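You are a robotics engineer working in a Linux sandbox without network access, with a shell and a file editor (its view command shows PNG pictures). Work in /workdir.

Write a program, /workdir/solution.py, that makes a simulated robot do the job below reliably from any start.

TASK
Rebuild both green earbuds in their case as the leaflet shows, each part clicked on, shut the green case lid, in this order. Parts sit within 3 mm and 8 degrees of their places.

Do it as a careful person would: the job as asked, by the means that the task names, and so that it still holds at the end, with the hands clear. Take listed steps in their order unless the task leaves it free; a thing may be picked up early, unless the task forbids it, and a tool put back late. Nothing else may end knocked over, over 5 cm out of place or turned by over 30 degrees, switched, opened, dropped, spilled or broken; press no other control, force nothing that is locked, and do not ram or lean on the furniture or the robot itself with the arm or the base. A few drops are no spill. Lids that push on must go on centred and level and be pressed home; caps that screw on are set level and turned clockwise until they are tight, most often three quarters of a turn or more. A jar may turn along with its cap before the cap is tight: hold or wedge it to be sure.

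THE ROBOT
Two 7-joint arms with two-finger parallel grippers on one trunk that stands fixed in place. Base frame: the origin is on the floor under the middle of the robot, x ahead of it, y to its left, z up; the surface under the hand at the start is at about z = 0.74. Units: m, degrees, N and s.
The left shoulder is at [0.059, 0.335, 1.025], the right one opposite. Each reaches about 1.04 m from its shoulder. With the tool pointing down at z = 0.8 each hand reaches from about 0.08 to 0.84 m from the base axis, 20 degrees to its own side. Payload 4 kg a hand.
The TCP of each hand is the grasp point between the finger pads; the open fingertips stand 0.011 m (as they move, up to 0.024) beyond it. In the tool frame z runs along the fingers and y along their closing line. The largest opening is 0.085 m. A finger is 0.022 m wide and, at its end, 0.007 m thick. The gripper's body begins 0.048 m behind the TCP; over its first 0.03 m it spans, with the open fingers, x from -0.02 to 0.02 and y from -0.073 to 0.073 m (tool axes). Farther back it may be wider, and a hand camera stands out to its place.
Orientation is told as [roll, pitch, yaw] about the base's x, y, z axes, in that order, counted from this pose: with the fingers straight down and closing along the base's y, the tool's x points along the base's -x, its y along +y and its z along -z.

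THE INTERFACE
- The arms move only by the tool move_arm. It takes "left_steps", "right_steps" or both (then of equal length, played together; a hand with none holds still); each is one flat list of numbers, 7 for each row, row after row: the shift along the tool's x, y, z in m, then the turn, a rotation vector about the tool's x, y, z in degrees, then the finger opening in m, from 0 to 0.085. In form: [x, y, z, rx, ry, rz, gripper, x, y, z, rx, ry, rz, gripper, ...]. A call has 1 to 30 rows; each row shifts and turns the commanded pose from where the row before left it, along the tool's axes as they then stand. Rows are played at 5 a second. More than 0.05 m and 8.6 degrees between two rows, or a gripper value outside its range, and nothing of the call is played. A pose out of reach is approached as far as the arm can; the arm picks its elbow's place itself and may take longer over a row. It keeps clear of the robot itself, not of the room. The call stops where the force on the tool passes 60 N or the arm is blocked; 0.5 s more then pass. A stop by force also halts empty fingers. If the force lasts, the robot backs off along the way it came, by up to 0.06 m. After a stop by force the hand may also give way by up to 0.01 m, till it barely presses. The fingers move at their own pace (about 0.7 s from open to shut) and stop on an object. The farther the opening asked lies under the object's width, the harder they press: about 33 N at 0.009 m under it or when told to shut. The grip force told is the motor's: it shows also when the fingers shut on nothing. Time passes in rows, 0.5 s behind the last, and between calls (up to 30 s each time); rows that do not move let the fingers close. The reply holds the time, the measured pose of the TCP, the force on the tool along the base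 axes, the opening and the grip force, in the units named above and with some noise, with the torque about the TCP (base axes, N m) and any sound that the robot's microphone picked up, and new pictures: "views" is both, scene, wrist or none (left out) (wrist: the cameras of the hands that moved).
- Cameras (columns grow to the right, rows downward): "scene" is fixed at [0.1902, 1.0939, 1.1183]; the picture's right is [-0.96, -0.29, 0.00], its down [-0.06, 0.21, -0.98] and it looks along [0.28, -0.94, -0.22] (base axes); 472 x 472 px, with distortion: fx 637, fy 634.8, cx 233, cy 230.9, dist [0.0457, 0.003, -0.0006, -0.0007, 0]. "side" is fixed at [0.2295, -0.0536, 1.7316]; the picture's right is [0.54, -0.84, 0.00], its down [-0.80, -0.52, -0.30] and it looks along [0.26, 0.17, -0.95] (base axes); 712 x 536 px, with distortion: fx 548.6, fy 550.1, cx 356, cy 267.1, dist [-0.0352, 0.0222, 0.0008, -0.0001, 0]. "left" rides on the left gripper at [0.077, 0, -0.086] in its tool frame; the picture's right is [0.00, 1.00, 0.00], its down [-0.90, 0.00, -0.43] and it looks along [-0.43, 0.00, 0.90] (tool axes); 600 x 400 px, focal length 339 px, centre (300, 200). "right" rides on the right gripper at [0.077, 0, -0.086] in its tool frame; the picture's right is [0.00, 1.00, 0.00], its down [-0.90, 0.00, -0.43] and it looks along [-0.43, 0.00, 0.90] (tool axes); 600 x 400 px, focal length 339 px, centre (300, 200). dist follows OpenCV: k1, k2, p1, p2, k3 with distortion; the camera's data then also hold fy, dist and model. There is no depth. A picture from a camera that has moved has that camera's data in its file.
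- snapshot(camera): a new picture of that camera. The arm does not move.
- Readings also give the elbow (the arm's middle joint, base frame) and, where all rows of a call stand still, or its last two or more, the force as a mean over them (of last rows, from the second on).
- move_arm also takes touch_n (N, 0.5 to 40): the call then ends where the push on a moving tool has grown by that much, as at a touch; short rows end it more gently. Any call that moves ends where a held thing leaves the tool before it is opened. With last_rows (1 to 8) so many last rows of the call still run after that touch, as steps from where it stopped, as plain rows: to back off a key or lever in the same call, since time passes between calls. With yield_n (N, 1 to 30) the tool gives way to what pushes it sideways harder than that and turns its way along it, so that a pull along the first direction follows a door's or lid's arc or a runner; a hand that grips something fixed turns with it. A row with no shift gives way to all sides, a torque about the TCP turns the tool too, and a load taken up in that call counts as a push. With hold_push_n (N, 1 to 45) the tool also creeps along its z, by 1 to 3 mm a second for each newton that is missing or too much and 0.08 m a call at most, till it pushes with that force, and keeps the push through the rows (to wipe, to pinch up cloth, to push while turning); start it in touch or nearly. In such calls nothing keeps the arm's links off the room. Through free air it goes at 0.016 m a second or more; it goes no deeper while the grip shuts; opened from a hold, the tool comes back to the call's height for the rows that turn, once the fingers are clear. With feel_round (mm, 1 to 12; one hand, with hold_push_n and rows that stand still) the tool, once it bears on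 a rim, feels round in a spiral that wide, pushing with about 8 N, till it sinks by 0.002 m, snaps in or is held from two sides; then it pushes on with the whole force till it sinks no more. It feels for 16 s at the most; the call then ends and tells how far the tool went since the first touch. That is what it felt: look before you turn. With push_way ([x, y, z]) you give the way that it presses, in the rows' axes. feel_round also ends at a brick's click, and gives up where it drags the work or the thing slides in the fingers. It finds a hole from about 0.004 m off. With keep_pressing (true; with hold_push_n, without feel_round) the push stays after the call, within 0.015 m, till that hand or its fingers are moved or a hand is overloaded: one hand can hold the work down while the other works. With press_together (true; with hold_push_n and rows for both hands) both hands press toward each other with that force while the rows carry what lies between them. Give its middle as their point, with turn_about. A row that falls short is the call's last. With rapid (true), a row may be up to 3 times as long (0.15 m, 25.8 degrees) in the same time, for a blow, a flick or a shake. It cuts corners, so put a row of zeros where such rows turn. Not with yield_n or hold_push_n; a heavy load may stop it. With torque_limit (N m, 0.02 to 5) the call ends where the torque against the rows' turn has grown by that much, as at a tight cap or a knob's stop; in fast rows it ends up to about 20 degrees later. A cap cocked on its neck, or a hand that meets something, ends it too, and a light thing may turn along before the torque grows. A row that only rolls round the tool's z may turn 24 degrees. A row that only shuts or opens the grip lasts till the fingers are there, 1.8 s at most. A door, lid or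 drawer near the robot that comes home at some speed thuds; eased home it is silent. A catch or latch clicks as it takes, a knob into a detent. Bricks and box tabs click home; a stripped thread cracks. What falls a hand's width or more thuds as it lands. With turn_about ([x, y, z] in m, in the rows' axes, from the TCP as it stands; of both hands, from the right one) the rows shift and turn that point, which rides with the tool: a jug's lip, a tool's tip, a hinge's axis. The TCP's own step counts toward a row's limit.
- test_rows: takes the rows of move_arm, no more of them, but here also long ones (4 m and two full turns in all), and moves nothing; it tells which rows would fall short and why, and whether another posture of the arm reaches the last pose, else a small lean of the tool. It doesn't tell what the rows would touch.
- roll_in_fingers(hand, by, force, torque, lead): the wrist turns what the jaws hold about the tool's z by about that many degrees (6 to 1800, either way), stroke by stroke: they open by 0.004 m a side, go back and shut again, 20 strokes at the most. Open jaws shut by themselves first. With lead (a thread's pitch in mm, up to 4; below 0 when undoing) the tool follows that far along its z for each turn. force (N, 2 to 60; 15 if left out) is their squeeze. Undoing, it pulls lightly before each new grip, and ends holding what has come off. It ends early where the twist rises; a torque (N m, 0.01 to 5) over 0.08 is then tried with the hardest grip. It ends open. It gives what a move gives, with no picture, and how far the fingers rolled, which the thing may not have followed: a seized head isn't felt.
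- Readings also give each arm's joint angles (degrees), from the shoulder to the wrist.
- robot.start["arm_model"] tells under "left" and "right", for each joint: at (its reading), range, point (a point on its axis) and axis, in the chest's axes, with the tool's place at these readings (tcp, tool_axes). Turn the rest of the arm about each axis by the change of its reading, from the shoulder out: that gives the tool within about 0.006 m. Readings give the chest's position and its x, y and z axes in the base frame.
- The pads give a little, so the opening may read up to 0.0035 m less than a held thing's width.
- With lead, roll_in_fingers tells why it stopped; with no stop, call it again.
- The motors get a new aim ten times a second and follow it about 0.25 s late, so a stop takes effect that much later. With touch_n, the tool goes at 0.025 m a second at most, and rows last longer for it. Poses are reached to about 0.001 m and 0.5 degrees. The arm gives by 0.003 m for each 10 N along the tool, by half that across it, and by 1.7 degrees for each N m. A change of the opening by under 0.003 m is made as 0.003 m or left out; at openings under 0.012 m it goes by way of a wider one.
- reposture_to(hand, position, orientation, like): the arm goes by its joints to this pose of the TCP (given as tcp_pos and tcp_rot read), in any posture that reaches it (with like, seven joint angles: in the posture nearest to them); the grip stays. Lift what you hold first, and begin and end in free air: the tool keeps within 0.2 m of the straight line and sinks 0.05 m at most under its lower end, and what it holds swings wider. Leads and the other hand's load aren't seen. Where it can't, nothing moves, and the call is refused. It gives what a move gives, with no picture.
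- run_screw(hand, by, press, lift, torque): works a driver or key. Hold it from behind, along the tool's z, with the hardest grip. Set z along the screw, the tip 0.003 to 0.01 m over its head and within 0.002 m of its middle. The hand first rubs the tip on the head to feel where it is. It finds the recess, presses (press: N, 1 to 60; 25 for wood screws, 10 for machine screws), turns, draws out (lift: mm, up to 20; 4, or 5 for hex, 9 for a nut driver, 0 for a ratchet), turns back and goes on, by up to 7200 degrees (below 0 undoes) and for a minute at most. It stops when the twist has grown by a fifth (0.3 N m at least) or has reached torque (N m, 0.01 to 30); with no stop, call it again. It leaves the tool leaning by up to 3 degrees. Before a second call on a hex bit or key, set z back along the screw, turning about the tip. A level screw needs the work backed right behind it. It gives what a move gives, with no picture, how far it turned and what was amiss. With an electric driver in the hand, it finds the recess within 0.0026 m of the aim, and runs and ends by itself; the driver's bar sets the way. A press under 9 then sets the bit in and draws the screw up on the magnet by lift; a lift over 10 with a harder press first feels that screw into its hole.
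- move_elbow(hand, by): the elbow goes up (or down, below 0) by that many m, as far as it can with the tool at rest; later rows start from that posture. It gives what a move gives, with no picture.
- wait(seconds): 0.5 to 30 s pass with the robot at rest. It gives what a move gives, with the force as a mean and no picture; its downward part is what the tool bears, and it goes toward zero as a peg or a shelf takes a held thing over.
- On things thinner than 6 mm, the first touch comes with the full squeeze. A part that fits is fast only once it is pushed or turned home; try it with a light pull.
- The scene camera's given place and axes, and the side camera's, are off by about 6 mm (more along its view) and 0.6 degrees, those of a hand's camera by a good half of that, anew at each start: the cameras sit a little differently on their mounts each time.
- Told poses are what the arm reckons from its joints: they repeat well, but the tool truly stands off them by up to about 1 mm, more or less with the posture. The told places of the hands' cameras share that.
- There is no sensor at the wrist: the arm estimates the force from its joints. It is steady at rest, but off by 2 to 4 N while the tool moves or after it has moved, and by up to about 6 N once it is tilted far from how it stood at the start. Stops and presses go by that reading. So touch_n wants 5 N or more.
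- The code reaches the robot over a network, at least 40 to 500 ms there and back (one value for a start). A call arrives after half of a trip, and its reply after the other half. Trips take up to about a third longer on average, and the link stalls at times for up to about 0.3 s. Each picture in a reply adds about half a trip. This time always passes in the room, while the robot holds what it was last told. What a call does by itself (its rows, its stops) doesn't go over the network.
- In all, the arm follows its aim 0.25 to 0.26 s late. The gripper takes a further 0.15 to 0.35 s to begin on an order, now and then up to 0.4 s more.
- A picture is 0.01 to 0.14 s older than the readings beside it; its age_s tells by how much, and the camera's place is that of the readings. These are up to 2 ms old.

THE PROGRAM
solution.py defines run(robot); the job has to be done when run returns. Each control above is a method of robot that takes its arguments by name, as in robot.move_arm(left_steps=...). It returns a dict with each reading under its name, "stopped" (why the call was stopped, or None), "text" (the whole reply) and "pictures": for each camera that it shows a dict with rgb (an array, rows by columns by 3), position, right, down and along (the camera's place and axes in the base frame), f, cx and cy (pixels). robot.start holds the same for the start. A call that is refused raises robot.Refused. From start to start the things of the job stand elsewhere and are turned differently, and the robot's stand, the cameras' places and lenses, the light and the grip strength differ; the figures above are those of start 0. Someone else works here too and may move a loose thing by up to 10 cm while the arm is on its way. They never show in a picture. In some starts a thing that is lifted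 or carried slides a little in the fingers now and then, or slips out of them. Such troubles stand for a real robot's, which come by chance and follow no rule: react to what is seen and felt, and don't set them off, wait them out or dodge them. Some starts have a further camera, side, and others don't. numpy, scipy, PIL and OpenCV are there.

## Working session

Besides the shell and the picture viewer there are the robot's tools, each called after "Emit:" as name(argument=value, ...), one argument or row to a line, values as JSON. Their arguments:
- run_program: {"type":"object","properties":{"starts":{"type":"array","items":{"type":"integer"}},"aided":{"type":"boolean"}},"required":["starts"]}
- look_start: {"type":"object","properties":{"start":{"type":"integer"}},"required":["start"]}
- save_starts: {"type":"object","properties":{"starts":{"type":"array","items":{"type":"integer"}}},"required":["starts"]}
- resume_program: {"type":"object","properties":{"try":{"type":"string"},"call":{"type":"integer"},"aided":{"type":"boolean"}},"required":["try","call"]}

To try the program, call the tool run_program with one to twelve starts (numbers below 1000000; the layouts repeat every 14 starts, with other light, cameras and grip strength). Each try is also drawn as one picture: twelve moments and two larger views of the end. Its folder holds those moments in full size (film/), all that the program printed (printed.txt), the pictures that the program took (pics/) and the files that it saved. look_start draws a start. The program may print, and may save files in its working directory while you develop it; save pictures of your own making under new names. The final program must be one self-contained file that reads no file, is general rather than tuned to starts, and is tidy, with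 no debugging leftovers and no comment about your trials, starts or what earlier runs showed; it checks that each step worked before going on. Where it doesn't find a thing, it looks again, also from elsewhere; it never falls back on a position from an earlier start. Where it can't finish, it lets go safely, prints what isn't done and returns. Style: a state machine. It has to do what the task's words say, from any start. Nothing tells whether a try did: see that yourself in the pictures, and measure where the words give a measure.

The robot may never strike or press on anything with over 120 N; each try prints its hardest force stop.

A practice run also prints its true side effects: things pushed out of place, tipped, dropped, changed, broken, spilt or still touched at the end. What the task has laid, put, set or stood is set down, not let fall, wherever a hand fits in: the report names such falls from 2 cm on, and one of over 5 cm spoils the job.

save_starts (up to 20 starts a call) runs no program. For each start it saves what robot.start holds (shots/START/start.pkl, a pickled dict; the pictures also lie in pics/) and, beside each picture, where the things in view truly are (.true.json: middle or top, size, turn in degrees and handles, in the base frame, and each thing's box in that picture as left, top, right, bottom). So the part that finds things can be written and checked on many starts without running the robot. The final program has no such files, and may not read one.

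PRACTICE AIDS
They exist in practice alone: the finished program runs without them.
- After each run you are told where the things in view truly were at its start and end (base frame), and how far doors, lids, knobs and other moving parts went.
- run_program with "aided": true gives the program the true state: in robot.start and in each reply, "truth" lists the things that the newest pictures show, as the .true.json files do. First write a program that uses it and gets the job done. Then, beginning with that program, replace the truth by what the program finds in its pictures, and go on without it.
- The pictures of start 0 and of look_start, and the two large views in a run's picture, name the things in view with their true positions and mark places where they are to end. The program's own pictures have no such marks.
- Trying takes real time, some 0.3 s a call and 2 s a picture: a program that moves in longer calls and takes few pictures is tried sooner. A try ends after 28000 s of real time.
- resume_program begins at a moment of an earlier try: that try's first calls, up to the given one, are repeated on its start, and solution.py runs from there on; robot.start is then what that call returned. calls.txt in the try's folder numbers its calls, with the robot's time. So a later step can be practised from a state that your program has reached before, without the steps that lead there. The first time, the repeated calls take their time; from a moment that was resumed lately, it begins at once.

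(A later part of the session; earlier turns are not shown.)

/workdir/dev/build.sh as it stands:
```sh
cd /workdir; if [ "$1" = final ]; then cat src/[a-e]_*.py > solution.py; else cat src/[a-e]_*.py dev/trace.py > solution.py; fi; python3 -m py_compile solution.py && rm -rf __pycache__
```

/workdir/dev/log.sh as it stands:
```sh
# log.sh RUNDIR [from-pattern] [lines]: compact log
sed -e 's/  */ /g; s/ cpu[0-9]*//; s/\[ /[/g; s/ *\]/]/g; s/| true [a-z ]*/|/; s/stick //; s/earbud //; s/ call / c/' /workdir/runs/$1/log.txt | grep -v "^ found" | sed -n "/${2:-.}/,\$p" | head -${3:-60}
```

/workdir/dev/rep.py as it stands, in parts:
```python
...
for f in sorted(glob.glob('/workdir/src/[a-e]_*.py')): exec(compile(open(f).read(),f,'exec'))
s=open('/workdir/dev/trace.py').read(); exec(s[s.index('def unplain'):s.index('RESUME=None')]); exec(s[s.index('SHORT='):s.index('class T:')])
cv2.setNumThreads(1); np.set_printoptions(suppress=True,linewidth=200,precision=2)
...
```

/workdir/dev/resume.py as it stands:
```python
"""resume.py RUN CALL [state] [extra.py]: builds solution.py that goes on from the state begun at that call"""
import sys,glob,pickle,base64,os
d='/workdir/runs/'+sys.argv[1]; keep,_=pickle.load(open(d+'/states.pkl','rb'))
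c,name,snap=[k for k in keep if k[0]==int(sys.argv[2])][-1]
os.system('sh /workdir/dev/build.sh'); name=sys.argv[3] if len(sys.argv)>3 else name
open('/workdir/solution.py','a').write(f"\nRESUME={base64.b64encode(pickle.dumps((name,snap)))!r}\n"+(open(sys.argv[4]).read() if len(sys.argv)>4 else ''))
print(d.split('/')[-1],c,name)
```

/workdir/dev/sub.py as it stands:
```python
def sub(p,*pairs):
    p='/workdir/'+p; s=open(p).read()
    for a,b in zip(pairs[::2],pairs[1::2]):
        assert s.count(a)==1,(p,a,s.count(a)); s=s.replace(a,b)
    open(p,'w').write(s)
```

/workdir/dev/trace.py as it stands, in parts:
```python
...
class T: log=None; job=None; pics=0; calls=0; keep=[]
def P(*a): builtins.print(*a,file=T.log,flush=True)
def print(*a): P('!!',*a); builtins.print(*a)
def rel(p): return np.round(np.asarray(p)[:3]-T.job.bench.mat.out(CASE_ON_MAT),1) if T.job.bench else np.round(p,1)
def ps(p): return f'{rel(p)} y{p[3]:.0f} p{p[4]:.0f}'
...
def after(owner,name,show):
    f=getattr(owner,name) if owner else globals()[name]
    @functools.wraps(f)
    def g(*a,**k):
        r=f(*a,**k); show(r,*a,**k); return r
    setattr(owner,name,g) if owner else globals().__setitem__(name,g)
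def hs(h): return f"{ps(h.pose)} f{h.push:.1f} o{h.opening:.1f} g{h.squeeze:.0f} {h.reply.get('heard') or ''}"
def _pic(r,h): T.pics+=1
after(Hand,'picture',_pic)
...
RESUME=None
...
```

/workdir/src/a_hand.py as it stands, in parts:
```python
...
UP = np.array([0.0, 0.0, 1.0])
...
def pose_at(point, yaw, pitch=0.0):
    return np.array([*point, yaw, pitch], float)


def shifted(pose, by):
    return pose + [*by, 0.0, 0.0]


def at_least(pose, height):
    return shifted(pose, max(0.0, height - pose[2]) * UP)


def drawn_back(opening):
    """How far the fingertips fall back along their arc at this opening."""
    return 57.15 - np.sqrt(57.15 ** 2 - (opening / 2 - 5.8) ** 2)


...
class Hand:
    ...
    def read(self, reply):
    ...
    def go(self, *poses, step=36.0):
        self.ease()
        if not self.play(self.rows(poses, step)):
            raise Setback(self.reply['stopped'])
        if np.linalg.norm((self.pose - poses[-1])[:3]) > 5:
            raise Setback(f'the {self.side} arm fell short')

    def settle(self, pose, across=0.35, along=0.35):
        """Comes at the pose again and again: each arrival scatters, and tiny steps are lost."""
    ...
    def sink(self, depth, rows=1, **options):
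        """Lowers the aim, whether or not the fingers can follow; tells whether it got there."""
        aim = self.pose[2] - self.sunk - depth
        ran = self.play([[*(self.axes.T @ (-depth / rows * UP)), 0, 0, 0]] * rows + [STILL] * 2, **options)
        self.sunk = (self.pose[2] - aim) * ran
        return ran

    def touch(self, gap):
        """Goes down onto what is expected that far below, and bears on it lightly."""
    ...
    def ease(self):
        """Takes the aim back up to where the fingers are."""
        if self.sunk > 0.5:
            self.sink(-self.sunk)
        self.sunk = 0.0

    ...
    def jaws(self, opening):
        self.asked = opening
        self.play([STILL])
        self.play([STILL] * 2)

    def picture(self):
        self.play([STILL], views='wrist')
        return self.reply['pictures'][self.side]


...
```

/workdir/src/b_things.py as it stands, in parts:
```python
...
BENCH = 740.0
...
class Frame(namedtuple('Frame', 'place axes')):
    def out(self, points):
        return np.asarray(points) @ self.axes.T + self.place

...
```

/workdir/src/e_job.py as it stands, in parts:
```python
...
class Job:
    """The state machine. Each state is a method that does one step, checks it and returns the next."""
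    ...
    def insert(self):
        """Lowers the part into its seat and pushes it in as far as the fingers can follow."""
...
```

```bash
cd /workdir && sh dev/log.sh 031_start2 "^insert . body" 400 | grep -v -E "^(study|grasp|bring| grip| shifted| seen| outline)" | cut -c1-130 | head -120; cat runs/033_start2/log.txt | cut -c1-260
```

```text
insert l body c99 t128
 touch [11.3 13.2 11.4] y-0 p-0 f4.7 o9.7 g13 
 press [11.3 13.2 11.4] y-0 p-0 f4.7 o9.7 g13 < >
 jaws 19.0 [11.2 13. 11.9] y-0 p-0 f4.1 o19.1 g0 
press_home l body c110 t143
 touch [2.1 13.9 13.6] y-0 p0 f3.1 o0.0 g21 
 press [2.4 13.8 13.5] y-0 p0 f7.2 o0.0 g22 < >
 done pic31 |[-0.4 13.4 11.] y180.0 T0
 touch [98.5 61.1 -0.3] y-0 p0 f3.9 o25.0 g0 
 jaws 15.0 [97.9 60.9 1.3] y-0 p0 f0.9 o17.5 g7 
set_down l body c155 t203
 touch [-78.6 -53.6 4.1] y210 p-0 f3.3 o17.5 g7 
 jaws 27.3 [-78.6 -53.6 4.1] y210 p-0 f0.9 o27.3 g0 
 touch [-49.4 -51.7 3.9] y-4 p0 f4.3 o19.9 g0 
 jaws 6.5 [-49.7 -51.6 5.] y-4 p0 f0.7 o9.7 g12 
 inhand [-0.8 0.2] pic39 |[-86.4 -40.6 40.] y-180.0 T1 [-84.6 -39.9 39.6]
insert l body c203 t267
 touch [10.8 -14. 11.5] y-0 p-0 f5.0 o9.7 g13 
 press [10.8 -14. 11.5] y-0 p-0 f5.0 o9.7 g13 < >
 jaws 19.0 [10.9 -13.8 12.2] y-0 p-0 f2.2 o19.1 g0 
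press_home l body c221 t291
 touch [2.6 -13.2 13.6] y0 p-0 f3.0 o0.0 g21 
 press [2.7 -13.3 13.4] y0 p-0 f6.5 o0.0 g22 < >
 done pic41 |[-0.4 -14.6 11.] y180.0 T0
 touch [-21.2 61.1 12.4] y201 p48 f2.4 o28.9 g0 
 jaws 17.4 [-21.3 62.9 12.6] y201 p48 f5.2 o20.3 g8 
set_down l battery c257 t341
 touch [-59.4 -8.7 12.1] y90 p48 f3.1 o20.3 g9 
 jaws 30.6 [-59.4 -8.7 12.1] y90 p48 f0.2 o30.4 g0 
 touch [-59.5 -0.8 4.3] y0 p0 f3.4 o12.9 g0 
 jaws 4.2 [-60. 0.1 3.9] y0 p0 f4.1 o5.9 g7 
 inhand [-0.1 -0.] pic49 |[-86.4 -0.6 40.] y-180.0 T4 [-85.4 0.1 39.5]
insert l battery c310 t408
 touch [11.8 13.1 13.] y-0 p0 f3.3 o5.9 g7 
 press [11.7 13. 12.9] y-0 p-0 f5.7 o5.9 g7 < >
 jaws 14.0 [11.4 13.4 12.1] y-0 p0 f0.4 o14.0 g0 
press_home l battery c325 t428
 touch [11.2 13.8 14.] y-0 p0 f6.4 o0.0 g22 
 press [11.2 13.8 14.] y-0 p0 f6.4 o0.0 g22 < snap >
 done pic51 |[9.6 12.4 13.] y-180.0 T0
 touch [-82. -84.6 4.1] y98 p-0 f3.4 o12.9 g0 
 jaws 4.2 [-81.7 -84.5 4.] y98 p0 f3.1 o5.9 g6 
 inhand [0.7 0.6] pic56 |[-85.4 0.4 40.] y-180.0 T1 [-84.5 0.4 39.7]
insert l battery c377 t491
 touch [10.9 -13.8 12.9] y0 p0 f4.0 o5.9 g6 
 press [10.9 -13.9 12.8] y0 p0 f7.3 o5.9 g6 < >
 jaws 14.0 [10.8 -13.8 13.] y0 p0 f1.6 o14.0 g0 
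press_home l battery c389 t507
 touch [11.7 -13.7 14.3] y-0 p0 f6.2 o0.0 g22 
 press [11.7 -13.7 14.3] y-0 p0 f6.2 o0.0 g22 < snap >
 done pic58 |[10.6 -14.6 13.] y180.0 T0
 touch [-44.5 166.4 7.8] y102 p-18 f3.0 o12.9 g0 
 jaws 4.0 [-44.3 166.1 7.7] y102 p-18 f5.3 o5.9 g7 
 inhand [0.5 1.1] pic63 |[-96.4 0.4 36.] y179.0 T6 [-95.1 0.7 35.6]
insert l stem board c439 t569
 touch [20.7 13.2 17.7] y-0 p-18 f3.2 o5.9 g7 
 press [20.7 13.2 17.7] y-0 p-18 f3.2 o5.9 g7 < snap >
 jaws 14.0 [20.7 13.1 17.5] y-0 p-18 f0.5 o14.0 g0 
 done pic65 |[9.6 12.4 16.] y179.0 T0
 jaws 17.3 [-20.5 -61.1 12.1] y162 p35 f3.1 o17.5 g0 
!! grasp: the fingers missed the stem board
recover l stem board c482 t628
 jaws 21.5 [-20.5 -61.2 11.4] y161 p35 f0.7 o21.1 g0 
survey l stem board c486 t633
 jaws 17.3 [-19.2 -59.7 11.8] y-197 p35 f2.7 o17.5 g1 
!! grasp: the fingers missed the stem board
recover r stem board c537 t708
 jaws 21.5 [-18.5 -60.9 10.1] y-197 p35 f0.2 o21.5 g0 
survey r stem board c540 t712
 touch [-20.9 -60.7 13.9] y160 p62 f3.5 o28.1 g0 
 jaws 17.3 [-20.9 -60. 14.3] y161 p62 f3.7 o20.3 g10 
set_down l stem board c597 t789
 touch [-59.8 -8.6 8.] y90 p22 f5.1 o20.3 g9 
 jaws 29.5 [-59.9 -8.5 8.] y90 p22 f2.3 o30.0 g0 
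 touch [-49.5 0.8 7.6] y0 p-18 f3.5 o13.3 g0 
 jaws 4.0 [-49.7 0.2 7.5] y0 p-18 f5.6 o5.9 g4 
 inhand [-0.1 0.3] pic97 |[-96.4 -0.6 35.] y-180.0 T0 [-95.4 -0.2 35.4]
insert l stem board c643 t849
 touch [20.6 -14. 17.9] y-0 p-18 f5.6 o5.9 g5 
 press [20.6 -14. 17.9] y-0 p-18 f5.6 o5.9 g5 < snap >
 jaws 14.0 [20. -14.1 17.7] y-0 p-18 f1.0 o14.0 g0 
 done pic99 |[9.6 -14.6 16.] y180.0 T0
 touch [40.1 152.9 4.] y76 p0 f3.8 o17.5 g0 
 jaws 6.5 [39.5 152.6 5.8] y76 p-0 f0.5 o9.7 g10 
 inhand [-1. 0.5] pic104 |[-76.4 -41.6 41.] y180.0 T1 [-74.3 -40.7 40.1]
insert l stem lid c700 t919
 touch [11.4 12.8 13.5] y0 p0 f5.0 o9.7 g10 
 press [12.5 12.7 11.8] y0 p-0 f13.4 o9.7 g10 < >
 jaws 21.0 [11.3 12.4 12.2] y-0 p-0 f3.7 o21.1 g0 
press_home l stem lid c723 t948
 touch [11.2 12.9 17.7] y-1 p0 f5.7 o0.0 g21 
 press [13. 11.5 16.8] y-1 p0 f22.5 o0.0 g22 < >
!! press_home: the stem lid did not go home
recover l stem lid c738 t968
survey l stem lid c741 t972
 touch [-12.3 -156.9 3.7] y-85 p0 f2.5 o17.9 g0 
 jaws 6.5 [-11.9 -156.6 4.8] y-85 p0 f-0.5 o9.7 g10 
 inhand [0. 1.6] pic119 |[-73.1 40.3 40.] y-1.0 T0 [-73.6 40.3 39.6]
insert r stem lid c811 t1056
 touch [11.3 14. 18.3] y-0 p0 f2.3 o9.7 g10 
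 press [12.4 15.2 14.6] y0 p0 f14.4 o9.7 g11 < >
 jaws 21.0 [11.8 14.1 14.4] y0 p0 f-0.8 o21.1 g0 
press_home r stem lid c827 t1077
 touch [12.3 13.8 23.] y0 p-0 f3.6 o0.0 g22 
 press [12.7 14.5 22.6] y0 p-0 f24.1 o0.0 g22 < >
!! press_home: the stem lid did not go home
recover r stem lid c843 t1097
survey r stem lid c846 t1100
!! No stem lid is in sight.
survey l stem lid c877 t1135
!! No stem lid is in sight.
survey r stem lid c951 t1220
!! No stem lid is in sight.
survey l stem lid c1025 t1307
!! No stem lid is in sight.
finish r stem lid c1099 t1395
!! Not done: the stem lid of the left earbud.
!! Not done: the stem lid of the right earbud.
!! Not done: the speaker of the left earbud.
!! Not done: the speaker of the right earbud.
    touch [10.7 13.1 15.3] y0 p0 f1.7 o9.7 g10 
    press [11.5 12.8 13.1] y0 p0 f10.6 o9.7 g10  <  >
   T  body [ -0.4 -14.6  11. ] -180 T0;  body [ 0.6 12.4 11. ] -180 T0; ttery [ 9.6 12.4 13. ] -179 T0; board [ 9.6 12.4 16. ] 179 T0; m lid [ 9.6 12.4 26. ] 180 T1; ttery [  9.6 -14.6  13. ] -180 T0; board [  9.6 -14.6  16. ] 180 T0
    touch [11.  13.4 17. ] y0 p0 f5.9 o9.7 g10 
    press [11.3 12.8 14.9] y0 p0 f10.1 o9.7 g11  <  >
   T  body [ -0.4 -13.6  11. ] -180 T0;  body [-0.4 12.4 11. ] -179 T0; ttery [ 9.6 12.4 13. ] -179 T0; board [ 9.6 12.4 16. ] 180 T0; m lid [ 9.6 12.4 27. ] -180 T7; ttery [  9.6 -13.6  13. ] -180 T0; board [  9.6 -13.6  16. ] 180 T0
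    touch [ 11.1 -13.9  13.9] y-0 p-0 f3.5 o9.7 g10 
    press [ 12.  -14.4  12.2] y-0 p-0 f8.3 o9.7 g11 snap < snap >
   T  body [ -0.4 -13.6  22. ] -180 T4;  body [-0.4 12.4 11. ] -179 T0; ttery [ 9.6 12.4 13. ] -179 T0; board [ 9.6 12.4 16. ] 180 T0; m lid [  9.6 -14.6  26. ] -180 T4; ttery [  9.6 -13.6  23. ] -180 T4; board [  9.6 -14.6  26. ] 180 T4
!! Not done: the stem lid of the left earbud.
!! Not done: the stem lid of the right earbud.
!! Not done: the speaker of the left earbud.
!! Not done: the speaker of the right earbud.
!! Not done: the dome of the left earbud.
!! Not done: the dome of the right earbud.
!! Not done: the ear tip of the left earbud.
!! Not done: the ear tip of the right earbud.
!! Not done: shutting the lid.
end call 36 cpu 1
```

View /workdir/start0/pics/000_side.png

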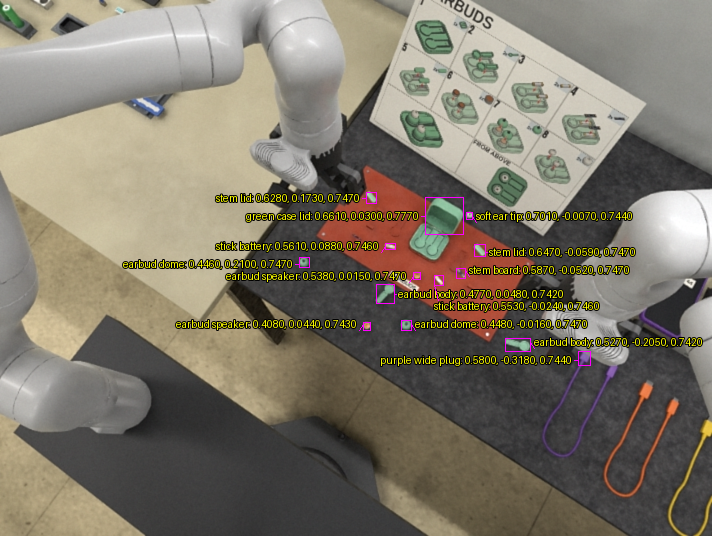

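```bash
cd /workdir && ls runs/031_start2 && sed -n 436,450p runs/031_start2/calls.txt | cut -c1-260; grep -c . runs/031_start2/calls.txt; grep -n -i -E "pop|snap" runs/031_start2/calls.txt | cut -c1-200 | head; cat dev/x_board.py; cat runs/031_start2/printed.txt | head -20
```

```text
calls.txt
film
film.png
log.txt
pics
printed.txt
solution.py
states.pkl
436 566.8 s move_arm
437 567.6 s move_arm
438 567.8 s test_rows
439 569.1 s move_arm
440 571.1 s move_arm
441 571.9 s move_arm
442 573.7 s move_arm
443 574.9 s move_arm
444 576.0 s move_arm
445 577.2 s move_arm
446 578.4 s move_arm
447 579.5 s move_arm
448 580.7 s move_arm
449 581.9 s move_arm
450 583.1 s move_arm
1103
def experiment(j):
    h=j.hand; case=j.bench.case; home=case.out([-60,0,4.]); rng=np.random.default_rng(0)
    def truth():
        h.picture(); t=min([t for t in h.reply['truth'] if t['name']=='stem board'],key=lambda t:np.linalg.norm(1000*np.array(t['centre'])-home)); return 1000*np.array(t['centre']),wrap(t['yaw'],180),t['tilt']
    h.jaws(13); h.go(pose_at(home+[11,0,25],0,-12)); res={}
    for rep in range(REPS):
      for v in VARIANTS:
        pitch,sq,deep,dx=v
        c,yaw,tilt=truth()
        for _ in range(4):
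          if tilt>3 or np.linalg.norm((c-home)[:2])>22:
            P('lost',(c-home).round(),tilt); j.moves=0
            try:
                ax=spin('z',yaw)@spin('x',tilt); j.note(Part(BOARD,Frame(c-ax@BOARD.middle,ax),50,1)); j.study(); j.upright=False; j.plan(); j.grasp(); j.set_down()
            except Setback as e: P('setback',e); j.grip=None
            h.ease(); h.jaws(13); h.go(at_least(h.pose,BENCH+38)); h.go(pose_at(home+[11,0,34],0,-12)); c,yaw,tilt=truth()
        if tilt>3: break
        pose=pose_at([*(c[:2]+rng.normal(0,.3,2)+[0.7,0]),MAT_TOP]-attitude(yaw,pitch)@[PAD_HALF*(pitch!=0)+dx,0,0],yaw,pitch)
        h.go(shifted(pose,3.5*UP),step=12.); h.touch(3.5)
        if deep: h.sink(deep)
        z0=h.pose[2]; f0=h.push
        h.jaws(sq); o,g=h.opening,h.squeeze; dz=h.pose[2]-z0; up=pose_at(home+[11,0,14]+[-dx,0,0],0,pitch); out='ok'
        try:
            if not h.holds(): raise Setback('miss')
            h.go(shifted(h.pose,10*UP),step=4.); h.go(up,shifted(up,[-12,12,0]),shifted(up,[0,-12,0]),up,shifted(up,[-12,12,0]),up)
            c,yaw,tilt=truth(); out=f"T{tilt}z{c[2]-h.pose[2]+11*abs(np.sin(np.radians(pitch)))-1.1:.0f}g{h.squeeze:.0f}" if h.holds() else 'gone'
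            h.touch(10)
        except Setback as e: out=str(e)[:4].upper()
        h.ease(); h.jaws(13); h.go(at_least(h.pose,BENCH+22),step=10.); res.setdefault(v,[]).append(out); P('  ',v,out,f'f{f0:.1f} o{o:.1f} g{g:.0f} dz{dz:.1f}')
    for v in res: P(v,' '.join(res[v]))
Job.experiment=experiment
REPS=12; VARIANTS=[(-12,4.0,0,0),(-12,4.0,-1.3,0),(-20,4.0,0,0),(-20,4.0,-1.3,0),(-30,4.0,0,0),(-6,4.0,0,0)]
grasp: the fingers missed the stem board
grasp: the fingers missed the stem board
press_home: the stem lid did not go home
press_home: the stem lid did not go home
No stem lid is in sight.
No stem lid is in sight.
No stem lid is in sight.
No stem lid is in sight.
Not done: the stem lid of the left earbud.
Not done: the stem lid of the right earbud.
Not done: the speaker of the left earbud.
Not done: the speaker of the right earbud.
Not done: the dome of the left earbud.
Not done: the dome of the right earbud.
Not done: the ear tip of the left earbud.
Not done: the ear tip of the right earbud.
Not done: shutting the lid.
```

```bash
cd /workdir && sh dev/log.sh 031_start1 "^insert . body" 400 | grep -v -E "^(study|grasp|bring| grip| shifted| seen| outline| jaws (1[49]|2[0-9]))" | cut -c1-110 | grep -A7 -E "^insert" | grep -E "^(insert|press_home| touch| press| done)" | tail -62
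```

```text
 touch [11.9 -13.1 13.7] y-0 p0 f2.5 o0.0 g16 
 press [11.9 -13.1 13.7] y-0 p0 f2.5 o0.0 g16 < snap >
 done pic56 |[10.8 -13. 13.] y1.0 T0
insert r stem board c390 t510
 touch [21. 14.7 17.6] y0 p-18 f3.3 o6.0 g8 
 press [21. 14.7 17.6] y0 p-18 f3.3 o6.0 g8 < snap >
 done pic66 |[9.8 15. 16.] y-179.0 T0
 touch [12.9 87.4 6.1] y-265 p12 f2.1 o14.5 g0 
 touch [-75.6 -19.6 5.9] y-0 p12 f3.6 o6.0 g24 
insert r stem board c477 t628
 touch [21.1 -13.1 17.6] y0 p-18 f4.1 o6.0 g24 
 press [21.1 -13.1 17.6] y0 p-18 f4.1 o6.0 g24 < snap >
 done pic76 |[10.8 -13. 16.] y-179.0 T0
 touch [-73.7 18. 3.9] y-94 p0 f2.4 o17.5 g0 
insert r stem lid c525 t688
 touch [11.6 13.6 14.] y-0 p-0 f3.2 o9.5 g17 
 press [12. 13.7 12.6] y-0 p-0 f8.2 o9.5 g17 snap < snap >
 done pic83 |[9.8 14. 16.] y0.0 T0
 touch [16.4 -141.6 3.5] y-79 p-0 f2.3 o18.7 g0 
insert r stem lid c575 t750
 touch [11.3 -13.1 13.9] y0 p0 f3.7 o9.5 g13 
 press [12.1 -12.5 12.5] y0 p-0 f10.0 o9.5 g12 snap < snap >
 done pic90 |[9.8 -13. 16.] y0.0 T0
 touch [-216.5 -72. -0.7] y15 p0 f2.9 o21.5 g0 
insert r speaker c623 t807
 touch [-10.6 14. 13.8] y0 p0 f3.8 o12.0 g10 
 press [-10.6 14. 13.8] y0 p0 f3.8 o12.0 g10 < snap >
 done pic97 |[-11.2 14. 15.] y-146.0 T0
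 touch [-67.8 -50.3 3.7] y0 p0 f2.2 o21.5 g0 
insert r speaker c673 t865
 touch [-11.3 -13.2 13.7] y0 p0 f5.2 o12.5 g10 
 press [-11.3 -13.2 13.7] y0 p0 f5.2 o12.5 g10 < snap >
 done pic104 |[-11.2 -13. 15.] y83.0 T0
 touch [-51.4 0.5 9.9] y0 p-35 f2.3 o17.5 g12 
 touch [-59.3 -0.8 3.] y0 p-0 f2.9 o28.0 g0 
insert r dome c757 t969
 touch [-11. 14.2 17.3] y0 p-0 f4.3 o16.5 g8 
 press [-10.5 14.6 16.8] y0 p-0 f13.1 o16.5 g7 < >
press_home r dome c778 t996
 touch [-11.7 13.7 26.] y-0 p-0 f3.1 o0.0 g16 
 press [-11.4 13.9 25.8] y-0 p-0 f7.1 o0.0 g16 pop, snap < pop, snap >
 done pic114 |[-12.2 14. 21.] y51.0 T0
 touch [110.8 231.3 -1.2] y-0 p-0 f2.6 o28.0 g0 
insert l dome c830 t1068
 touch [-10.4 -13.3 18.] y-0 p-0 f4.5 o16.8 g8 
 press [-9.6 -14.8 17.3] y-0 p-1 f14.3 o16.8 g9 < >
press_home l dome c849 t1092
 touch [-10. -14.3 26.9] y0 p-0 f4.0 o0.0 g16 
 press [-9.6 -15.7 25.] y-0 p-0 f15.7 o0.0 g16 snap < snap >
 done pic121 |[-10.7 -14.3 21.] y69.0 T0
 touch [-173. 119.7 -0.8] y-0 p-0 f5.2 o22.0 g0 
insert l ear tip c911 t1166
 touch [-10.4 13.1 23.6] y1 p0 f3.7 o11.5 g13 
 press [-10.2 12.8 20.3] y1 p0 f8.9 o11.5 g15 snap < snap >
 done pic128 |[-9.7 13.7 27.] y-36.0 T0
 touch [-145.6 -1.1 -1.] y0 p0 f3.7 o22.0 g1 
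insert l ear tip c1008 t1284
 touch [-10.1 -14.6 24.4] y-0 p-0 f3.7 o12.0 g13 
 press [-10.1 -14.9 22.4] y-0 p-0 f9.5 o12.0 g13 snap < snap >
 done pic147 |[-9.7 -14.3 27.] y-166.0 T0
 touch [-5.3 -0.4 34.5] y-0 p0 f2.7 o0.0 g16 
 press [-5.1 -0.1 34.3] y-0 p-0 f10.1 o0.0 g16 < click >
```

```bash
cd /workdir && python3 - <<'E'
import sys; sys.path.insert(0,'dev')
from sub import sub
sub('dev/trace.py',"def _pic(r,h): T.pics+=1","after(Hand,'read',lambda r,h,reply:reply.get('heard') and T.job and P('      heard',reply['heard'],'call',T.calls,ps(h.pose),f'f{h.push:.1f}'))\ndef _pic(r,h): T.pics+=1")
E
cat > dev/x_pull2.py <<'E'
def show(j,names=('stem lid','earbud body','stem board','stick battery')):
    j.hand.picture(); c=j.bench.case.place
    P('   T','; '.join(f"{t['name'][-5:]} {rel(1000*np.array(t['centre']))} {t['yaw']:.0f} T{t['tilt']}" for t in j.hand.reply['truth'] if t['name'] in names and np.linalg.norm(1000*np.array(t['centre'])-c-[0,13,0])<22))
def experiment(j):
    h=j.hand; case=j.bench.case
    p=pose_at(case.out([-60,0,14]),0); h.go(at_least(h.pose,BENCH+38),at_least(p,BENCH+38),p); h.touch(8); z=h.pose[2]; h.ease(); h.jaws(13)
    q=pose_at(case.out([11,13.5,15.0]),0)
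    h.go(at_least(h.pose,BENCH+38),at_least(q,BENCH+38),shifted(q,4*UP)); h.settle(shifted(q,4*UP)); show(j); h.sink(4,4,touch_n=6); P(hs(h)); h.jaws(3.5); h.go(shifted(h.pose,6*UP),step=2.); P(hs(h)); show(j)
Job.experiment=experiment
E
python3 dev/resume.py 031_start2 700 experiment dev/x_pull2.py
```

```text
031_start2 700 experiment
```

Emit:
resume_program(
  try="031_start2",
  call=700,
  aided=true,
)

```text
start 2: the program ran to its end; ended at 952 s after 25 calls; force stops 0; side effects: none; picture: runs/034_start2/film.png
truly, at the start (base frame, m): earbud body middle [0.639, 0.098, 0.745], turned -34.0 degrees; earbud body middle [0.65, 0.257, 0.742], turned 164.0 degrees; stick battery middle [0.531, 0.089, 0.746], turned -69.0 degrees; stem board middle [0.516, 0.186, 0.745], turned -78.0 degrees; stem lid middle [0.599, 0.182, 0.747], turned -104.0 degrees; earbud speaker middle [0.412, 0.099, 0.743], turned 166.0 degrees; earbud dome middle [0.594, -0.082, 0.751], turned 101.0 degrees; soft ear tip middle [0.397, 0.156, 0.744], turned -42.0 degrees; stick battery middle [0.477, -0.054, 0.746], turned -82.0 degrees; stem board middle [0.531, -0.029, 0.746], turned -108.0 degrees; stem lid middle [0.546, -0.127, 0.747], turned -85.0 degrees; earbud speaker middle [0.591, -0.232, 0.743], turned -107.0 degrees; earbud dome middle [0.417, -0.143, 0.747], turned 17.0 degrees; soft ear tip middle [0.495, 0.114, 0.748], turned -8.0 degrees; green case lid middle [0.611, 0.03, 0.777], turned to 106.0 degrees (shut 0.0, open 106.0); green earbud case middle [0.558, 0.03, 0.748], turned -90.0 degrees
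truly, at the end (base frame, m): earbud body middle [0.559, 0.016, 0.751], turned -180.0 degrees; earbud body middle [0.559, 0.043, 0.751], turned -179.0 degrees; stick battery middle [0.569, 0.043, 0.753], turned -179.0 degrees; stem board middle [0.569, 0.043, 0.756], turned -180.0 degrees; stem lid middle [0.498, 0.03, 0.747], turned 180.0 degrees; earbud speaker middle [0.412, 0.099, 0.743], turned 166.0 degrees; earbud dome middle [0.594, -0.082, 0.751], turned 101.0 degrees; soft ear tip middle [0.397, 0.156, 0.744], turned -42.0 degrees; stick battery middle [0.569, 0.016, 0.753], turned -180.0 degrees; stem board middle [0.569, 0.016, 0.756], turned 180.0 degrees; stem lid middle [0.546, -0.127, 0.747], turned -85.0 degrees; earbud speaker middle [0.591, -0.232, 0.743], turned -107.0 degrees; earbud dome middle [0.417, -0.143, 0.747], turned 17.0 degrees; soft ear tip middle [0.495, 0.114, 0.748], turned -8.0 degrees; green case lid middle [0.612, 0.03, 0.777], turned to 106.0 degrees (shut 0.0, open 106.0); green earbud case middle [0.558, 0.03, 0.748], turned -90.0 degrees
truly, parts that move: green case lid turns from 0 (shut) to 106 (open) degrees: 106 at the start, 106 to 106 on the way, 106 at the end
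Not done: the stem lid of the left earbud.
Not done: the stem lid of the right earbud.
Not done: the speaker of the left earbud.
Not done: the speaker of the right earbud.
Not done: the dome of the left earbud.
Not done: the dome of the right earbud.
Not done: the ear tip of the left earbud.
Not done: the ear tip of the right earbud.
Not done: shutting the lid.
```

```bash
cd /workdir && grep -v "Not done" runs/034_start2/log.txt | cut -c1-260
```

```text
    touch [-60.    0.1   4.9] y-0 p0 f4.0 o9.7 g10 
    jaws 13.0 [-60.    0.1   4.9] y-0 p0 f0.7 o13.3 g0 
   T  body [ 0.6 12.4 11. ] 180 T0; ttery [ 9.6 12.4 13. ] 180 T0; board [ 9.6 12.4 16. ] 179 T0
[10.8 13.4 15. ] y-0 p-0 f1.3 o13.3 g0 
    jaws 3.5 [11.  13.6 16.3] y-0 p-0 f4.9 o0.0 g2 
[10.4 13.4 20.7] y-0 p-0 f1.7 o2.3 g0 
   T  body [-0.4 12.4 11. ] -179 T0; ttery [ 9.6 12.4 13. ] -179 T0; board [ 9.6 12.4 16. ] -180 T0
end call 25 cpu 0
```

```bash
cd /workdir && python3 - <<'E'
s=open('dev/x_pull2.py').read()
s=s.replace("q=pose_at(case.out([11,13.5,15.0]),0)","q=pose_at(case.out([11,13.5,13.6]),0)").replace("h.jaws(3.5)","h.jaws(4.0)")
s=s.replace("Job.experiment=experiment","Job.experiment=experiment; Job.steps_=0")
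open('dev/x_pull2.py','w').write(s)
E
python3 - <<'E'
import sys; sys.path.insert(0,'/workdir/dev')
from sub import sub
sub('/workdir/dev/trace.py',"def print(*a): P('!!',*a); builtins.print(*a)","def print(*a):\n    if not(RESUME and str(a[0]).startswith('Not done')): P('!!',*a); builtins.print(*a)")
E
python3 dev/resume.py 031_start2 700 experiment dev/x_pull2.py
```

```text
031_start2 700 experimentTraceback (most recent call last):
  File "<stdin>", line 3, in <module>
  File "/workdir/dev/sub.py", line 2, in sub
    p='/workdir/'+p; s=open(p).read()
                       ~~~~^^^
FileNotFoundError: [Errno 2] No such file or directory: '/workdir//workdir/dev/trace.py'
```

Emit:
resume_program(
  try="031_start2",
  call=700,
  aided=true,
)

```text
start 2: the program ran to its end; ended at 949 s after 23 calls; force stops 0; side effects: eb board0 is still touched; picture: runs/035_start2/film.png
truly, at the start (base frame, m): earbud body middle [0.639, 0.098, 0.745], turned -34.0 degrees; earbud body middle [0.65, 0.257, 0.742], turned 164.0 degrees; stick battery middle [0.531, 0.089, 0.746], turned -69.0 degrees; stem board middle [0.516, 0.186, 0.745], turned -78.0 degrees; stem lid middle [0.599, 0.182, 0.747], turned -104.0 degrees; earbud speaker middle [0.412, 0.099, 0.743], turned 166.0 degrees; earbud dome middle [0.594, -0.082, 0.751], turned 101.0 degrees; soft ear tip middle [0.397, 0.156, 0.744], turned -42.0 degrees; stick battery middle [0.477, -0.054, 0.746], turned -82.0 degrees; stem board middle [0.531, -0.029, 0.746], turned -108.0 degrees; stem lid middle [0.546, -0.127, 0.747], turned -85.0 degrees; earbud speaker middle [0.591, -0.232, 0.743], turned -107.0 degrees; earbud dome middle [0.417, -0.143, 0.747], turned 17.0 degrees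; soft ear tip middle [0.495, 0.114, 0.748], turned -8.0 degrees; green case lid middle [0.611, 0.03, 0.777], turned to 106.0 degrees (shut 0.0, open 106.0); green earbud case middle [0.558, 0.03, 0.748], turned -90.0 degrees
truly, at the end (base frame, m): earbud body middle [0.559, 0.016, 0.751], turned -180.0 degrees; earbud body middle [0.559, 0.043, 0.758], turned -179.0 degrees; stick battery middle [0.569, 0.043, 0.759], turned -179.0 degrees; stem board middle [0.569, 0.043, 0.762], turned -180.0 degrees; stem lid middle [0.498, 0.03, 0.747], turned 180.0 degrees; earbud speaker middle [0.412, 0.099, 0.743], turned 166.0 degrees; earbud dome middle [0.594, -0.082, 0.751], turned 101.0 degrees; soft ear tip middle [0.397, 0.156, 0.744], turned -42.0 degrees; stick battery middle [0.569, 0.016, 0.753], turned -180.0 degrees; stem board middle [0.569, 0.016, 0.756], turned 180.0 degrees; stem lid middle [0.546, -0.127, 0.747], turned -85.0 degrees; earbud speaker middle [0.591, -0.232, 0.743], turned -107.0 degrees; earbud dome middle [0.417, -0.143, 0.747], turned 17.0 degrees; soft ear tip middle [0.495, 0.114, 0.748], turned -8.0 degrees; green case lid middle [0.612, 0.03, 0.777], turned to 106.0 degrees (shut 0.0, open 106.0); green earbud case middle [0.558, 0.03, 0.748], turned -90.0 degrees
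truly, parts that move: green case lid turns from 0 (shut) to 106 (open) degrees: 106 at the start, 106 to 106 on the way, 106 at the end
Not done: the stem lid of the left earbud.
Not done: the stem lid of the right earbud.
Not done: the speaker of the left earbud.
Not done: the speaker of the right earbud.
Not done: the dome of the left earbud.
Not done: the dome of the right earbud.
Not done: the ear tip of the left earbud.
Not done: the ear tip of the right earbud.
Not done: shutting the lid.
```

```bash
cd /workdir && cut -c1-260 runs/035_start2/log.txt
```

```text
    touch [-60.    0.1   4.9] y-0 p0 f4.0 o9.7 g10 
    jaws 13.0 [-60.    0.1   4.9] y-0 p0 f0.7 o13.3 g0 
   T  body [ 0.6 12.4 11. ] 180 T0; ttery [ 9.6 12.4 13. ] 180 T0; board [ 9.6 12.4 16. ] 179 T0
[11.  13.4 14.3] y-0 p0 f0.4 o13.3 g0 
    jaws 4.0 [11.1 13.4 14.5] y0 p0 f1.2 o5.9 g31 
[11.  13.5 21.1] y0 p0 f1.6 o5.9 g31 
   T  body [-0.4 12.4 18. ] -179 T0; ttery [ 9.6 12.4 19. ] -179 T0
!! Not done: the stem lid of the left earbud.
!! Not done: the stem lid of the right earbud.
!! Not done: the speaker of the left earbud.
!! Not done: the speaker of the right earbud.
!! Not done: the dome of the left earbud.
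!! Not done: the dome of the right earbud.
!! Not done: the ear tip of the left earbud.
!! Not done: the ear tip of the right earbud.
!! Not done: shutting the lid.
end call 23 cpu 0
```

```bash
cd /workdir && python3 - <<'E'
import sys; sys.path.insert(0,'dev')
from sub import sub
sub('dev/trace.py',"def print(*a): P('!!',*a); builtins.print(*a)","def print(*a):\n    if not(RESUME and str(a[0]).startswith('Not done')): P('!!',*a); builtins.print(*a)")
E
cat > dev/x_pull3.py <<'E'
def show(j,names=('stem lid',)):
    j.hand.picture(); c=j.bench.case.place
    P('   T','; '.join(f"{t['name'][-5:]} {rel(1000*np.array(t['centre']))} {t['yaw']:.0f} T{t['tilt']}" for t in j.hand.reply['truth'] if t['name'] in names and np.linalg.norm(1000*np.array(t['centre'])-c-[0,13,0])<32))
def experiment(j):
    h=j.hand; case=j.bench.case
    def regrip(turn):
        p=pose_at(case.out([-60,0,14]),0); q=pose_at(p[:3],turn); h.go(at_least(h.pose,BENCH+38),at_least(p,BENCH+38),at_least(q,BENCH+38),q); h.touch(8); h.ease(); h.jaws(18)
        h.go(at_least(h.pose,BENCH+38),at_least(p,BENCH+38),p); h.touch(8); z=h.pose[2]+drawn_back(18); h.settle(pose_at([*p[:2],z+1.3],0)); h.jaws(6.5)
    def put(dx,dy):
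        p=pose_at(case.out([11+dx,13.5+dy,20.5]),0); h.go(at_least(h.pose,BENCH+30),at_least(p,BENCH+30),p,step=8.); h.settle(p,across=.25,along=.8); h.sounds=''; h.touch(6); out=[]
        for _ in range(7):
            out.append(f'{h.pose[2]-BENCH:.1f}/{h.push:.0f}')
            if 'snap' in h.sounds or h.push>12: break
            h.sink(1.0)
        P('put',dx,dy,*out,h.sounds.strip()); s='snap' in h.sounds; h.go(shifted(p,4*UP),step=3.); show(j); return s
    for dx,dy,turn in ((1,0,0),(0,.5,0),(-1,0,0),(0,0,180),(1,0,0)):
        if turn or dx!=1 or dy: regrip(turn)
        if put(dx,dy): return
Job.experiment=experiment
E
python3 dev/resume.py 031_start2 700 experiment dev/x_pull3.py
```

```text
031_start2 700 experiment
```

Emit:
resume_program(
  try="031_start2",
  call=700,
  aided=true,
)

```text
start 2: the program ran to its end; ended at 1968 s after 842 calls; force stops 0; side effects: none; picture: runs/036_start2/film.png
truly, at the start (base frame, m): earbud body middle [0.639, 0.098, 0.745], turned -34.0 degrees; earbud body middle [0.65, 0.257, 0.742], turned 164.0 degrees; stick battery middle [0.531, 0.089, 0.746], turned -69.0 degrees; stem board middle [0.516, 0.186, 0.745], turned -78.0 degrees; stem lid middle [0.599, 0.182, 0.747], turned -104.0 degrees; earbud speaker middle [0.412, 0.099, 0.743], turned 166.0 degrees; earbud dome middle [0.594, -0.082, 0.751], turned 101.0 degrees; soft ear tip middle [0.397, 0.156, 0.744], turned -42.0 degrees; stick battery middle [0.477, -0.054, 0.746], turned -82.0 degrees; stem board middle [0.531, -0.029, 0.746], turned -108.0 degrees; stem lid middle [0.546, -0.127, 0.747], turned -85.0 degrees; earbud speaker middle [0.591, -0.232, 0.743], turned -107.0 degrees; earbud dome middle [0.417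, -0.143, 0.747], turned 17.0 degrees; soft ear tip middle [0.495, 0.114, 0.748], turned -8.0 degrees; green case lid middle [0.611, 0.03, 0.777], turned to 106.0 degrees (shut 0.0, open 106.0); green earbud case middle [0.558, 0.03, 0.748], turned -90.0 degrees
truly, at the end (base frame, m): earbud body middle [0.559, 0.017, 0.751], turned -180.0 degrees; earbud body middle [0.56, 0.044, 0.751], turned 180.0 degrees; stem lid middle [0.569, 0.017, 0.756], turned 0.0 degrees; earbud speaker middle [0.547, 0.017, 0.755], turned 167.0 degrees; earbud dome middle [0.547, 0.017, 0.761], turned 103.0 degrees; soft ear tip middle [0.547, 0.044, 0.767], turned -37.0 degrees; stem lid middle [0.569, 0.044, 0.756], turned 0.0 degrees; earbud speaker middle [0.547, 0.044, 0.755], turned -107.0 degrees; earbud dome middle [0.547, 0.044, 0.761], turned 17.0 degrees; soft ear tip middle [0.583, 0.007, 0.756], turned -136.0 degrees; green case lid middle [0.612, 0.03, 0.777], turned to 106.0 degrees (shut 0.0, open 106.0); orange lead middle [0.42, -0.462, 0.742]; purple lead middle [0.42, -0.344, 0.742]; orange wide plug middle [0.53, -0.436, 0.744], turned -90.0 degrees; orange narrow plug middle [0.529, -0.488, 0.744], turned -90.0 degrees; purple narrow plug middle [0.529, -0.37, 0.744], turned -90.0 degrees
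truly, parts that move: green case lid turns from 0 (shut) to 106 (open) degrees: 106 at the start, 104.9 to 106.1 on the way, 106 at the end
experiment: stopped in row 3 (left hand): the held thing left the tool; the commanded pose is now the measured one
insert: stopped in row 5 (left hand): the held thing left the tool; the commanded pose is now the measured one
study: there is no good view of the speaker
study: there is no good view of the speaker
study: there is no good view of the speaker
study: there is no good view of the speaker
study: there is no good view of the speaker
study: there is no good view of the speaker
study: there is no good view of the speaker
study: there is no good view of the stick battery
study: there is no good view of the speaker
```

```bash
cd /workdir && grep -E "put|  T|heard|!!" runs/036_start2/log.txt | cut -c1-260
```

```text
put 1 0 17.3/5 17.3/5 17.1/7 17.0/8 16.3/9 14.9/10 14.2/10 
   T m lid [ 9.6 12.4 27. ] 180 T9
put 0 0.5 12.1/3 12.0/6 12.0/6 11.9/8 11.8/9 11.7/11 11.7/15 
   T m lid [ 8.6 13.4 28. ] 180 T1
put -1 0 15.6/4 15.4/6 15.3/6 15.2/7 14.9/9 14.6/11 14.3/10 
   T m lid [ 7.6 12.4 31. ] 180 T6
!! experiment: stopped in row 3 (left hand): the held thing left the tool; the commanded pose is now the measured one
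      heard snap call 174 [11.9 14.6 11.5] y0 p-0 f7.7
      heard snap call 227 [ 11.8 -12.2  12.5] y0 p-0 f7.8
      heard snap call 272 [-10.5  14.6  13.7] y-0 p-0 f2.8
      heard snap call 324 [-10.4 -12.7  13.7] y0 p0 f2.1
      heard snap call 391 [-10.3  15.4  25.3] y0 p-0 f15.5
      heard snap call 440 [-10.6 -11.9  17.2] y-0 p0 f1.6
      heard snap call 503 [-10.4  13.6  23.5] y-0 p-0 f10.9
!! insert: stopped in row 5 (left hand): the held thing left the tool; the commanded pose is now the measured one
!! study: there is no good view of the speaker
!! study: there is no good view of the speaker
!! study: there is no good view of the speaker
!! study: there is no good view of the speaker
!! study: there is no good view of the speaker
!! study: there is no good view of the speaker
!! study: there is no good view of the speaker
!! study: there is no good view of the stick battery
!! study: there is no good view of the speaker
```

```bash
cd /workdir && sh dev/log.sh 036_start2 "^put 0" 150 | grep -v -E "^(study|grasp|bring| shifted| outline)" | cut -c1-150 | head -112
```

```text
put 0 0.5 12.1/3 12.0/6 12.0/6 11.9/8 11.8/9 11.7/11 11.7/15 
 T m lid [8.6 13.4 28.] 180 T1
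 touch [-59.9 -0.2 4.] y0 p0 f3.9 o9.7 g11 
 jaws 18.0 [-59.9 -0.1 4.1] y-0 p0 f1.2 o17.9 g0 
 touch [-60. -0.1 4.] y0 p0 f3.1 o18.3 g0 
 jaws 6.5 [-60.2 0.1 5.2] y-0 p-0 f2.4 o10.1 g12 
 touch [10.4 12.7 15.6] y-0 p-0 f4.0 o9.7 g12 
put -1 0 15.6/4 15.4/6 15.3/6 15.2/7 14.9/9 14.6/11 14.3/10 
 T m lid [7.6 12.4 31.] 180 T6
 touch [-59.7 0. 4.3] y180 p0 f3.8 o10.1 g12 
 jaws 18.0 [-59.8 0. 4.3] y180 p0 f1.1 o17.9 g0 
 touch [-58.8 -0. 4.4] y0 p0 f5.0 o17.9 g0 
 jaws 6.5 [-59.8 -0.9 7.8] y0 p0 f6.2 o8.6 g5 
!! experiment: stopped in row 3 (left hand): the held thing left the tool; the commanded pose is now the measured one
recover l stem lid c100 t1078
 jaws 10.2 [-60.6 -0.4 24.3] y0 p0 f0.9 o10.5 g0 
survey l stem lid c103 t1081
 seen stem lid [-11.5 -156.8 7.] y95 t0 s201 m0.99 True 3 pic15 |[-12.1 -156.7 7.] y-85.0 T0
 grip right [-11.5 -156.8 5.3] y-85 p0 o18.0 sq6.5 floor 744.0 held [0. 0. 1.3] -> False
 touch [-11. -156.8 3.6] y-85 p0 f2.9 o17.9 g0 
 jaws 6.5 [-12.1 -157.4 5.1] y-85 p-0 f-0.7 o10.1 g12 
 inhand [0.9 2.1] pic17 |[-74.1 40.3 42.] y0.0 T7 [-74.5 40.6 40.]
insert r stem lid c165 t1156
 touch [11.5 14.3 12.8] y0 p-0 f3.1 o9.7 g11 
 heard snap c174 [11.9 14.6 11.5] y0 p-0 f7.7
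 press [11.9 14.6 11.5] y0 p-0 f7.7 o9.7 g12 snap < snap >
 jaws 21.0 [12. 13.7 11.5] y0 p-0 f2.0 o21.1 g0 
 done pic19 |[10.9 15.3 16.] y0.0 T0
 seen stem lid [-57.1 -0.3 7.] y-0 t0 s197 m0.99 True 3 pic22 |[-57.1 -0.7 7.] y0.0 T0
 grip right [-57.1 -0.3 5.3] y-0 p0 o18.0 sq6.5 floor 744.0 held [0. 0. 1.3] -> False
 touch [-57.2 0.1 3.7] y-0 p-0 f2.1 o17.2 g0 
 jaws 6.5 [-57. -0.6 5.1] y-0 p-0 f0.3 o9.7 g13 
 inhand [-0.3 1.2] pic24 |[-75.1 -39.7 40.] y0.0 T1 [-74.8 -39.5 39.1]
insert r stem lid c213 t1212
 touch [11.1 -12.7 13.9] y0 p-0 f2.8 o9.7 g13 
 heard snap c227 [11.8 -12.2 12.5] y0 p-0 f7.8
 press [11.8 -12.2 12.5] y0 p-0 f7.8 o9.7 g13 snap < snap >
 jaws 21.0 [11.5 -12.9 11.9] y0 p0 f-0.2 o21.1 g0 
 done pic26 |[10.9 -12.7 16.] y0.0 T0
 seen speaker [33.3 -261.3 3.2] y-0 t0 s77 m1.00 True 3 pic29 |[32.9 -261.7 3.] y-107.0 T0
 grip right [33.3 -261.3 3.] y0 p0 o22.0 sq9.0 floor 740.0 held [0. 0. 3.] -> False
 touch [33.6 -261.2 -0.4] y0 p0 f2.2 o21.5 g1 
 jaws 9.0 [33.3 -261.4 2.5] y-0 p-0 f-0.1 o12.5 g13 
 inhand [0.5 0.5] pic31 |[-81.1 0.3 39.] y-107.0 T0 [-80.5 0.8 39.1]
insert r speaker c266 t1276
 heard snap c272 [-10.5 14.6 13.7] y-0 p-0 f2.8
 touch [-10.9 14.3 13.4] y-0 p-0 f4.5 o12.5 g14 
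 press [-10.9 14.3 13.4] y-0 p-0 f4.5 o12.5 g14 < snap >
 jaws 20.0 [-11.1 14. 13.1] y-0 p-0 f-0.4 o20.3 g0 
 done pic33 |[-11.1 14.3 15.] y-106.0 T0
 seen speaker [-145.9 69.5 3.2] y-0 t0 s79 m1.00 True 3 pic36 |[-146.1 69.3 3.] y166.0 T0
 grip right [-145.9 69.5 3.] y0 p0 o22.0 sq9.0 floor 740.0 held [0. 0. 3.] -> False
 touch [-145.6 70. -0.8] y0 p0 f2.3 o21.8 g0 
 jaws 9.0 [-145.6 70. 2.6] y0 p0 f0.6 o12.5 g12 
 inhand [0.6 0.6] pic38 |[-79.1 0.3 38.] y167.0 T1 [-79.2 0.2 38.2]
insert r speaker c319 t1338
 heard snap c324 [-10.4 -12.7 13.7] y0 p0 f2.1
 touch [-10.4 -12.6 13.6] y0 p-0 f3.0 o12.5 g11 
 press [-10.4 -12.6 13.6] y0 p-0 f3.0 o12.5 g11 < snap >
 jaws 20.0 [-10.5 -12.9 13.4] y-0 p-0 f0.3 o19.5 g0 
 done pic40 |[-10.1 -12.7 15.] y166.0 T0
 seen dome [-140.5 -172.2 6.2] y-0 t0 s230 m0.99 True 3 pic43 |[-141.1 -172.7 7.] y17.0 T0
 grip right [-140.5 -172.2 3.3] y0 p0 o28.0 sq14.0 floor 740.0 held [0. 0. 3.3] -> False
 touch [-140.1 -172.4 -1.] y0 p0 f2.2 o28.5 g0 
 jaws 14.0 [-140.5 -172.3 3.4] y0 p0 f-0.1 o16.4 g7 
 inhand [-0.3 -0.3] pic45 |[-85.1 0.3 41.] y17.0 T0 [-84.7 0.3 40.6]
insert r dome c365 t1391
 touch [-9.6 14.8 18.6] y0 p-0 f3.6 o16.4 g7 
 press [-9.7 15.4 17.7] y0 p-1 f13.9 o16.4 g6 < >
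 jaws 23.5 [-10.6 14.6 17.4] y0 p-0 f-1.2 o23.8 g0 
press_home r dome c379 t1410
 touch [-10.3 15. 27.3] y0 p-0 f3.2 o0.0 g22 
 heard snap c391 [-10.3 15.4 25.3] y0 p-0 f15.5
 press [-10.3 15.4 25.3] y0 p-0 f15.5 o0.0 g22 snap < snap >
 done pic47 |[-11.1 14.3 21.] y17.0 T0
 seen dome [36.5 -111.3 10.2] y-0 t0 s209 m0.97 True 3 pic50 |[35.9 -111.7 11.] y101.0 T0
 grip right [36.5 -111.3 7.3] y0 p0 o28.0 sq14.0 floor 744.0 held [0. 0. 3.3] -> False
 touch [37. -111.2 3.1] y0 p-0 f2.4 o28.1 g0 
 jaws 14.0 [36.2 -111.2 7.5] y0 p0 f0.2 o16.4 g7 
 inhand [0.1 0.1] pic52 |[-83.1 1.3 41.] y103.0 T0 [-83.6 1. 40.8]
insert r dome c428 t1467
 touch [-10.6 -11.6 18.3] y-0 p0 f3.8 o16.4 g7 
 press [-10.2 -11.1 17.4] y-0 p-0 f14.8 o16.4 g7 < >
 heard snap c440 [-10.6 -11.9 17.2] y-0 p0 f1.6
 jaws 23.5 [-10.6 -11.9 17.2] y-1 p0 f0.7 o23.8 g0 
 done pic54 |[-11.1 -12.7 21.] y102.0 T0
 seen ear tip [-162.2 125.5 4.2] y0 t0 s97 m0.99 True 3 pic57 |[-162.4 125.4 4.] y-42.0 T0
 grip left [-162.2 125.5 2.] y0 p0 o22.0 sq8.0 floor 740.0 held [0. 0. 2.] -> False
 touch [-162.7 125.5 -0.4] y-0 p0 f3.5 o22.2 g0 
 jaws 8.0 [-162. 125.3 1.8] y-0 p-0 f1.8 o9.4 g5 
 inhand [-0.4 -0.1] pic59 |[-82.4 -0.6 42.] y-36.0 T1 [-81. 0.4 41.]
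insert l ear tip c484 t1536
 touch [-11.2 14. 25.2] y-0 p0 f4.9 o11.7 g13 
 heard snap c503 [-10.4 13.6 23.5] y-0 p-0 f10.9
 press [-10.4 13.6 23.5] y-0 p-0 f10.9 o11.7 g13 snap < snap >
 jaws 20.0 [-10.8 13.9 22.8] y-1 p0 f1.8 o19.9 g0 
 done pic61 |[-12.4 13.4 27.] y-37.0 T0
 seen ear tip [-64. 84.4 8.2] y-0 t0 s93 m0.97 True 3 pic64 |[-64.4 83.4 8.] y-8.0 T0
 grip left [-64. 84.4 6.] y75 p0 o22.0 sq8.0 floor 744.0 held [0. 0. 2.] -> False
 touch [-63.6 84.6 3.8] y75 p0 f3.9 o21.5 g0 
 jaws 8.0 [-64.1 83.6 7.4] y75 p-0 f3.4 o9.7 g5 
 inhand [0.1 0.3] pic66 |[-79.4 -0.6 38.] y-78.0 T7 [-79.1 0.7 38.4]
insert l ear tip c543 t1606
!! insert: stopped in row 5 (left hand): the held thing left the tool; the commanded pose is now the measured one
recover l ear tip c544 t1607
survey l ear tip c547 t1610
!! study: there is no good view of the speaker
recover l ear tip c582 t1626
survey l ear tip c583 t1654
```

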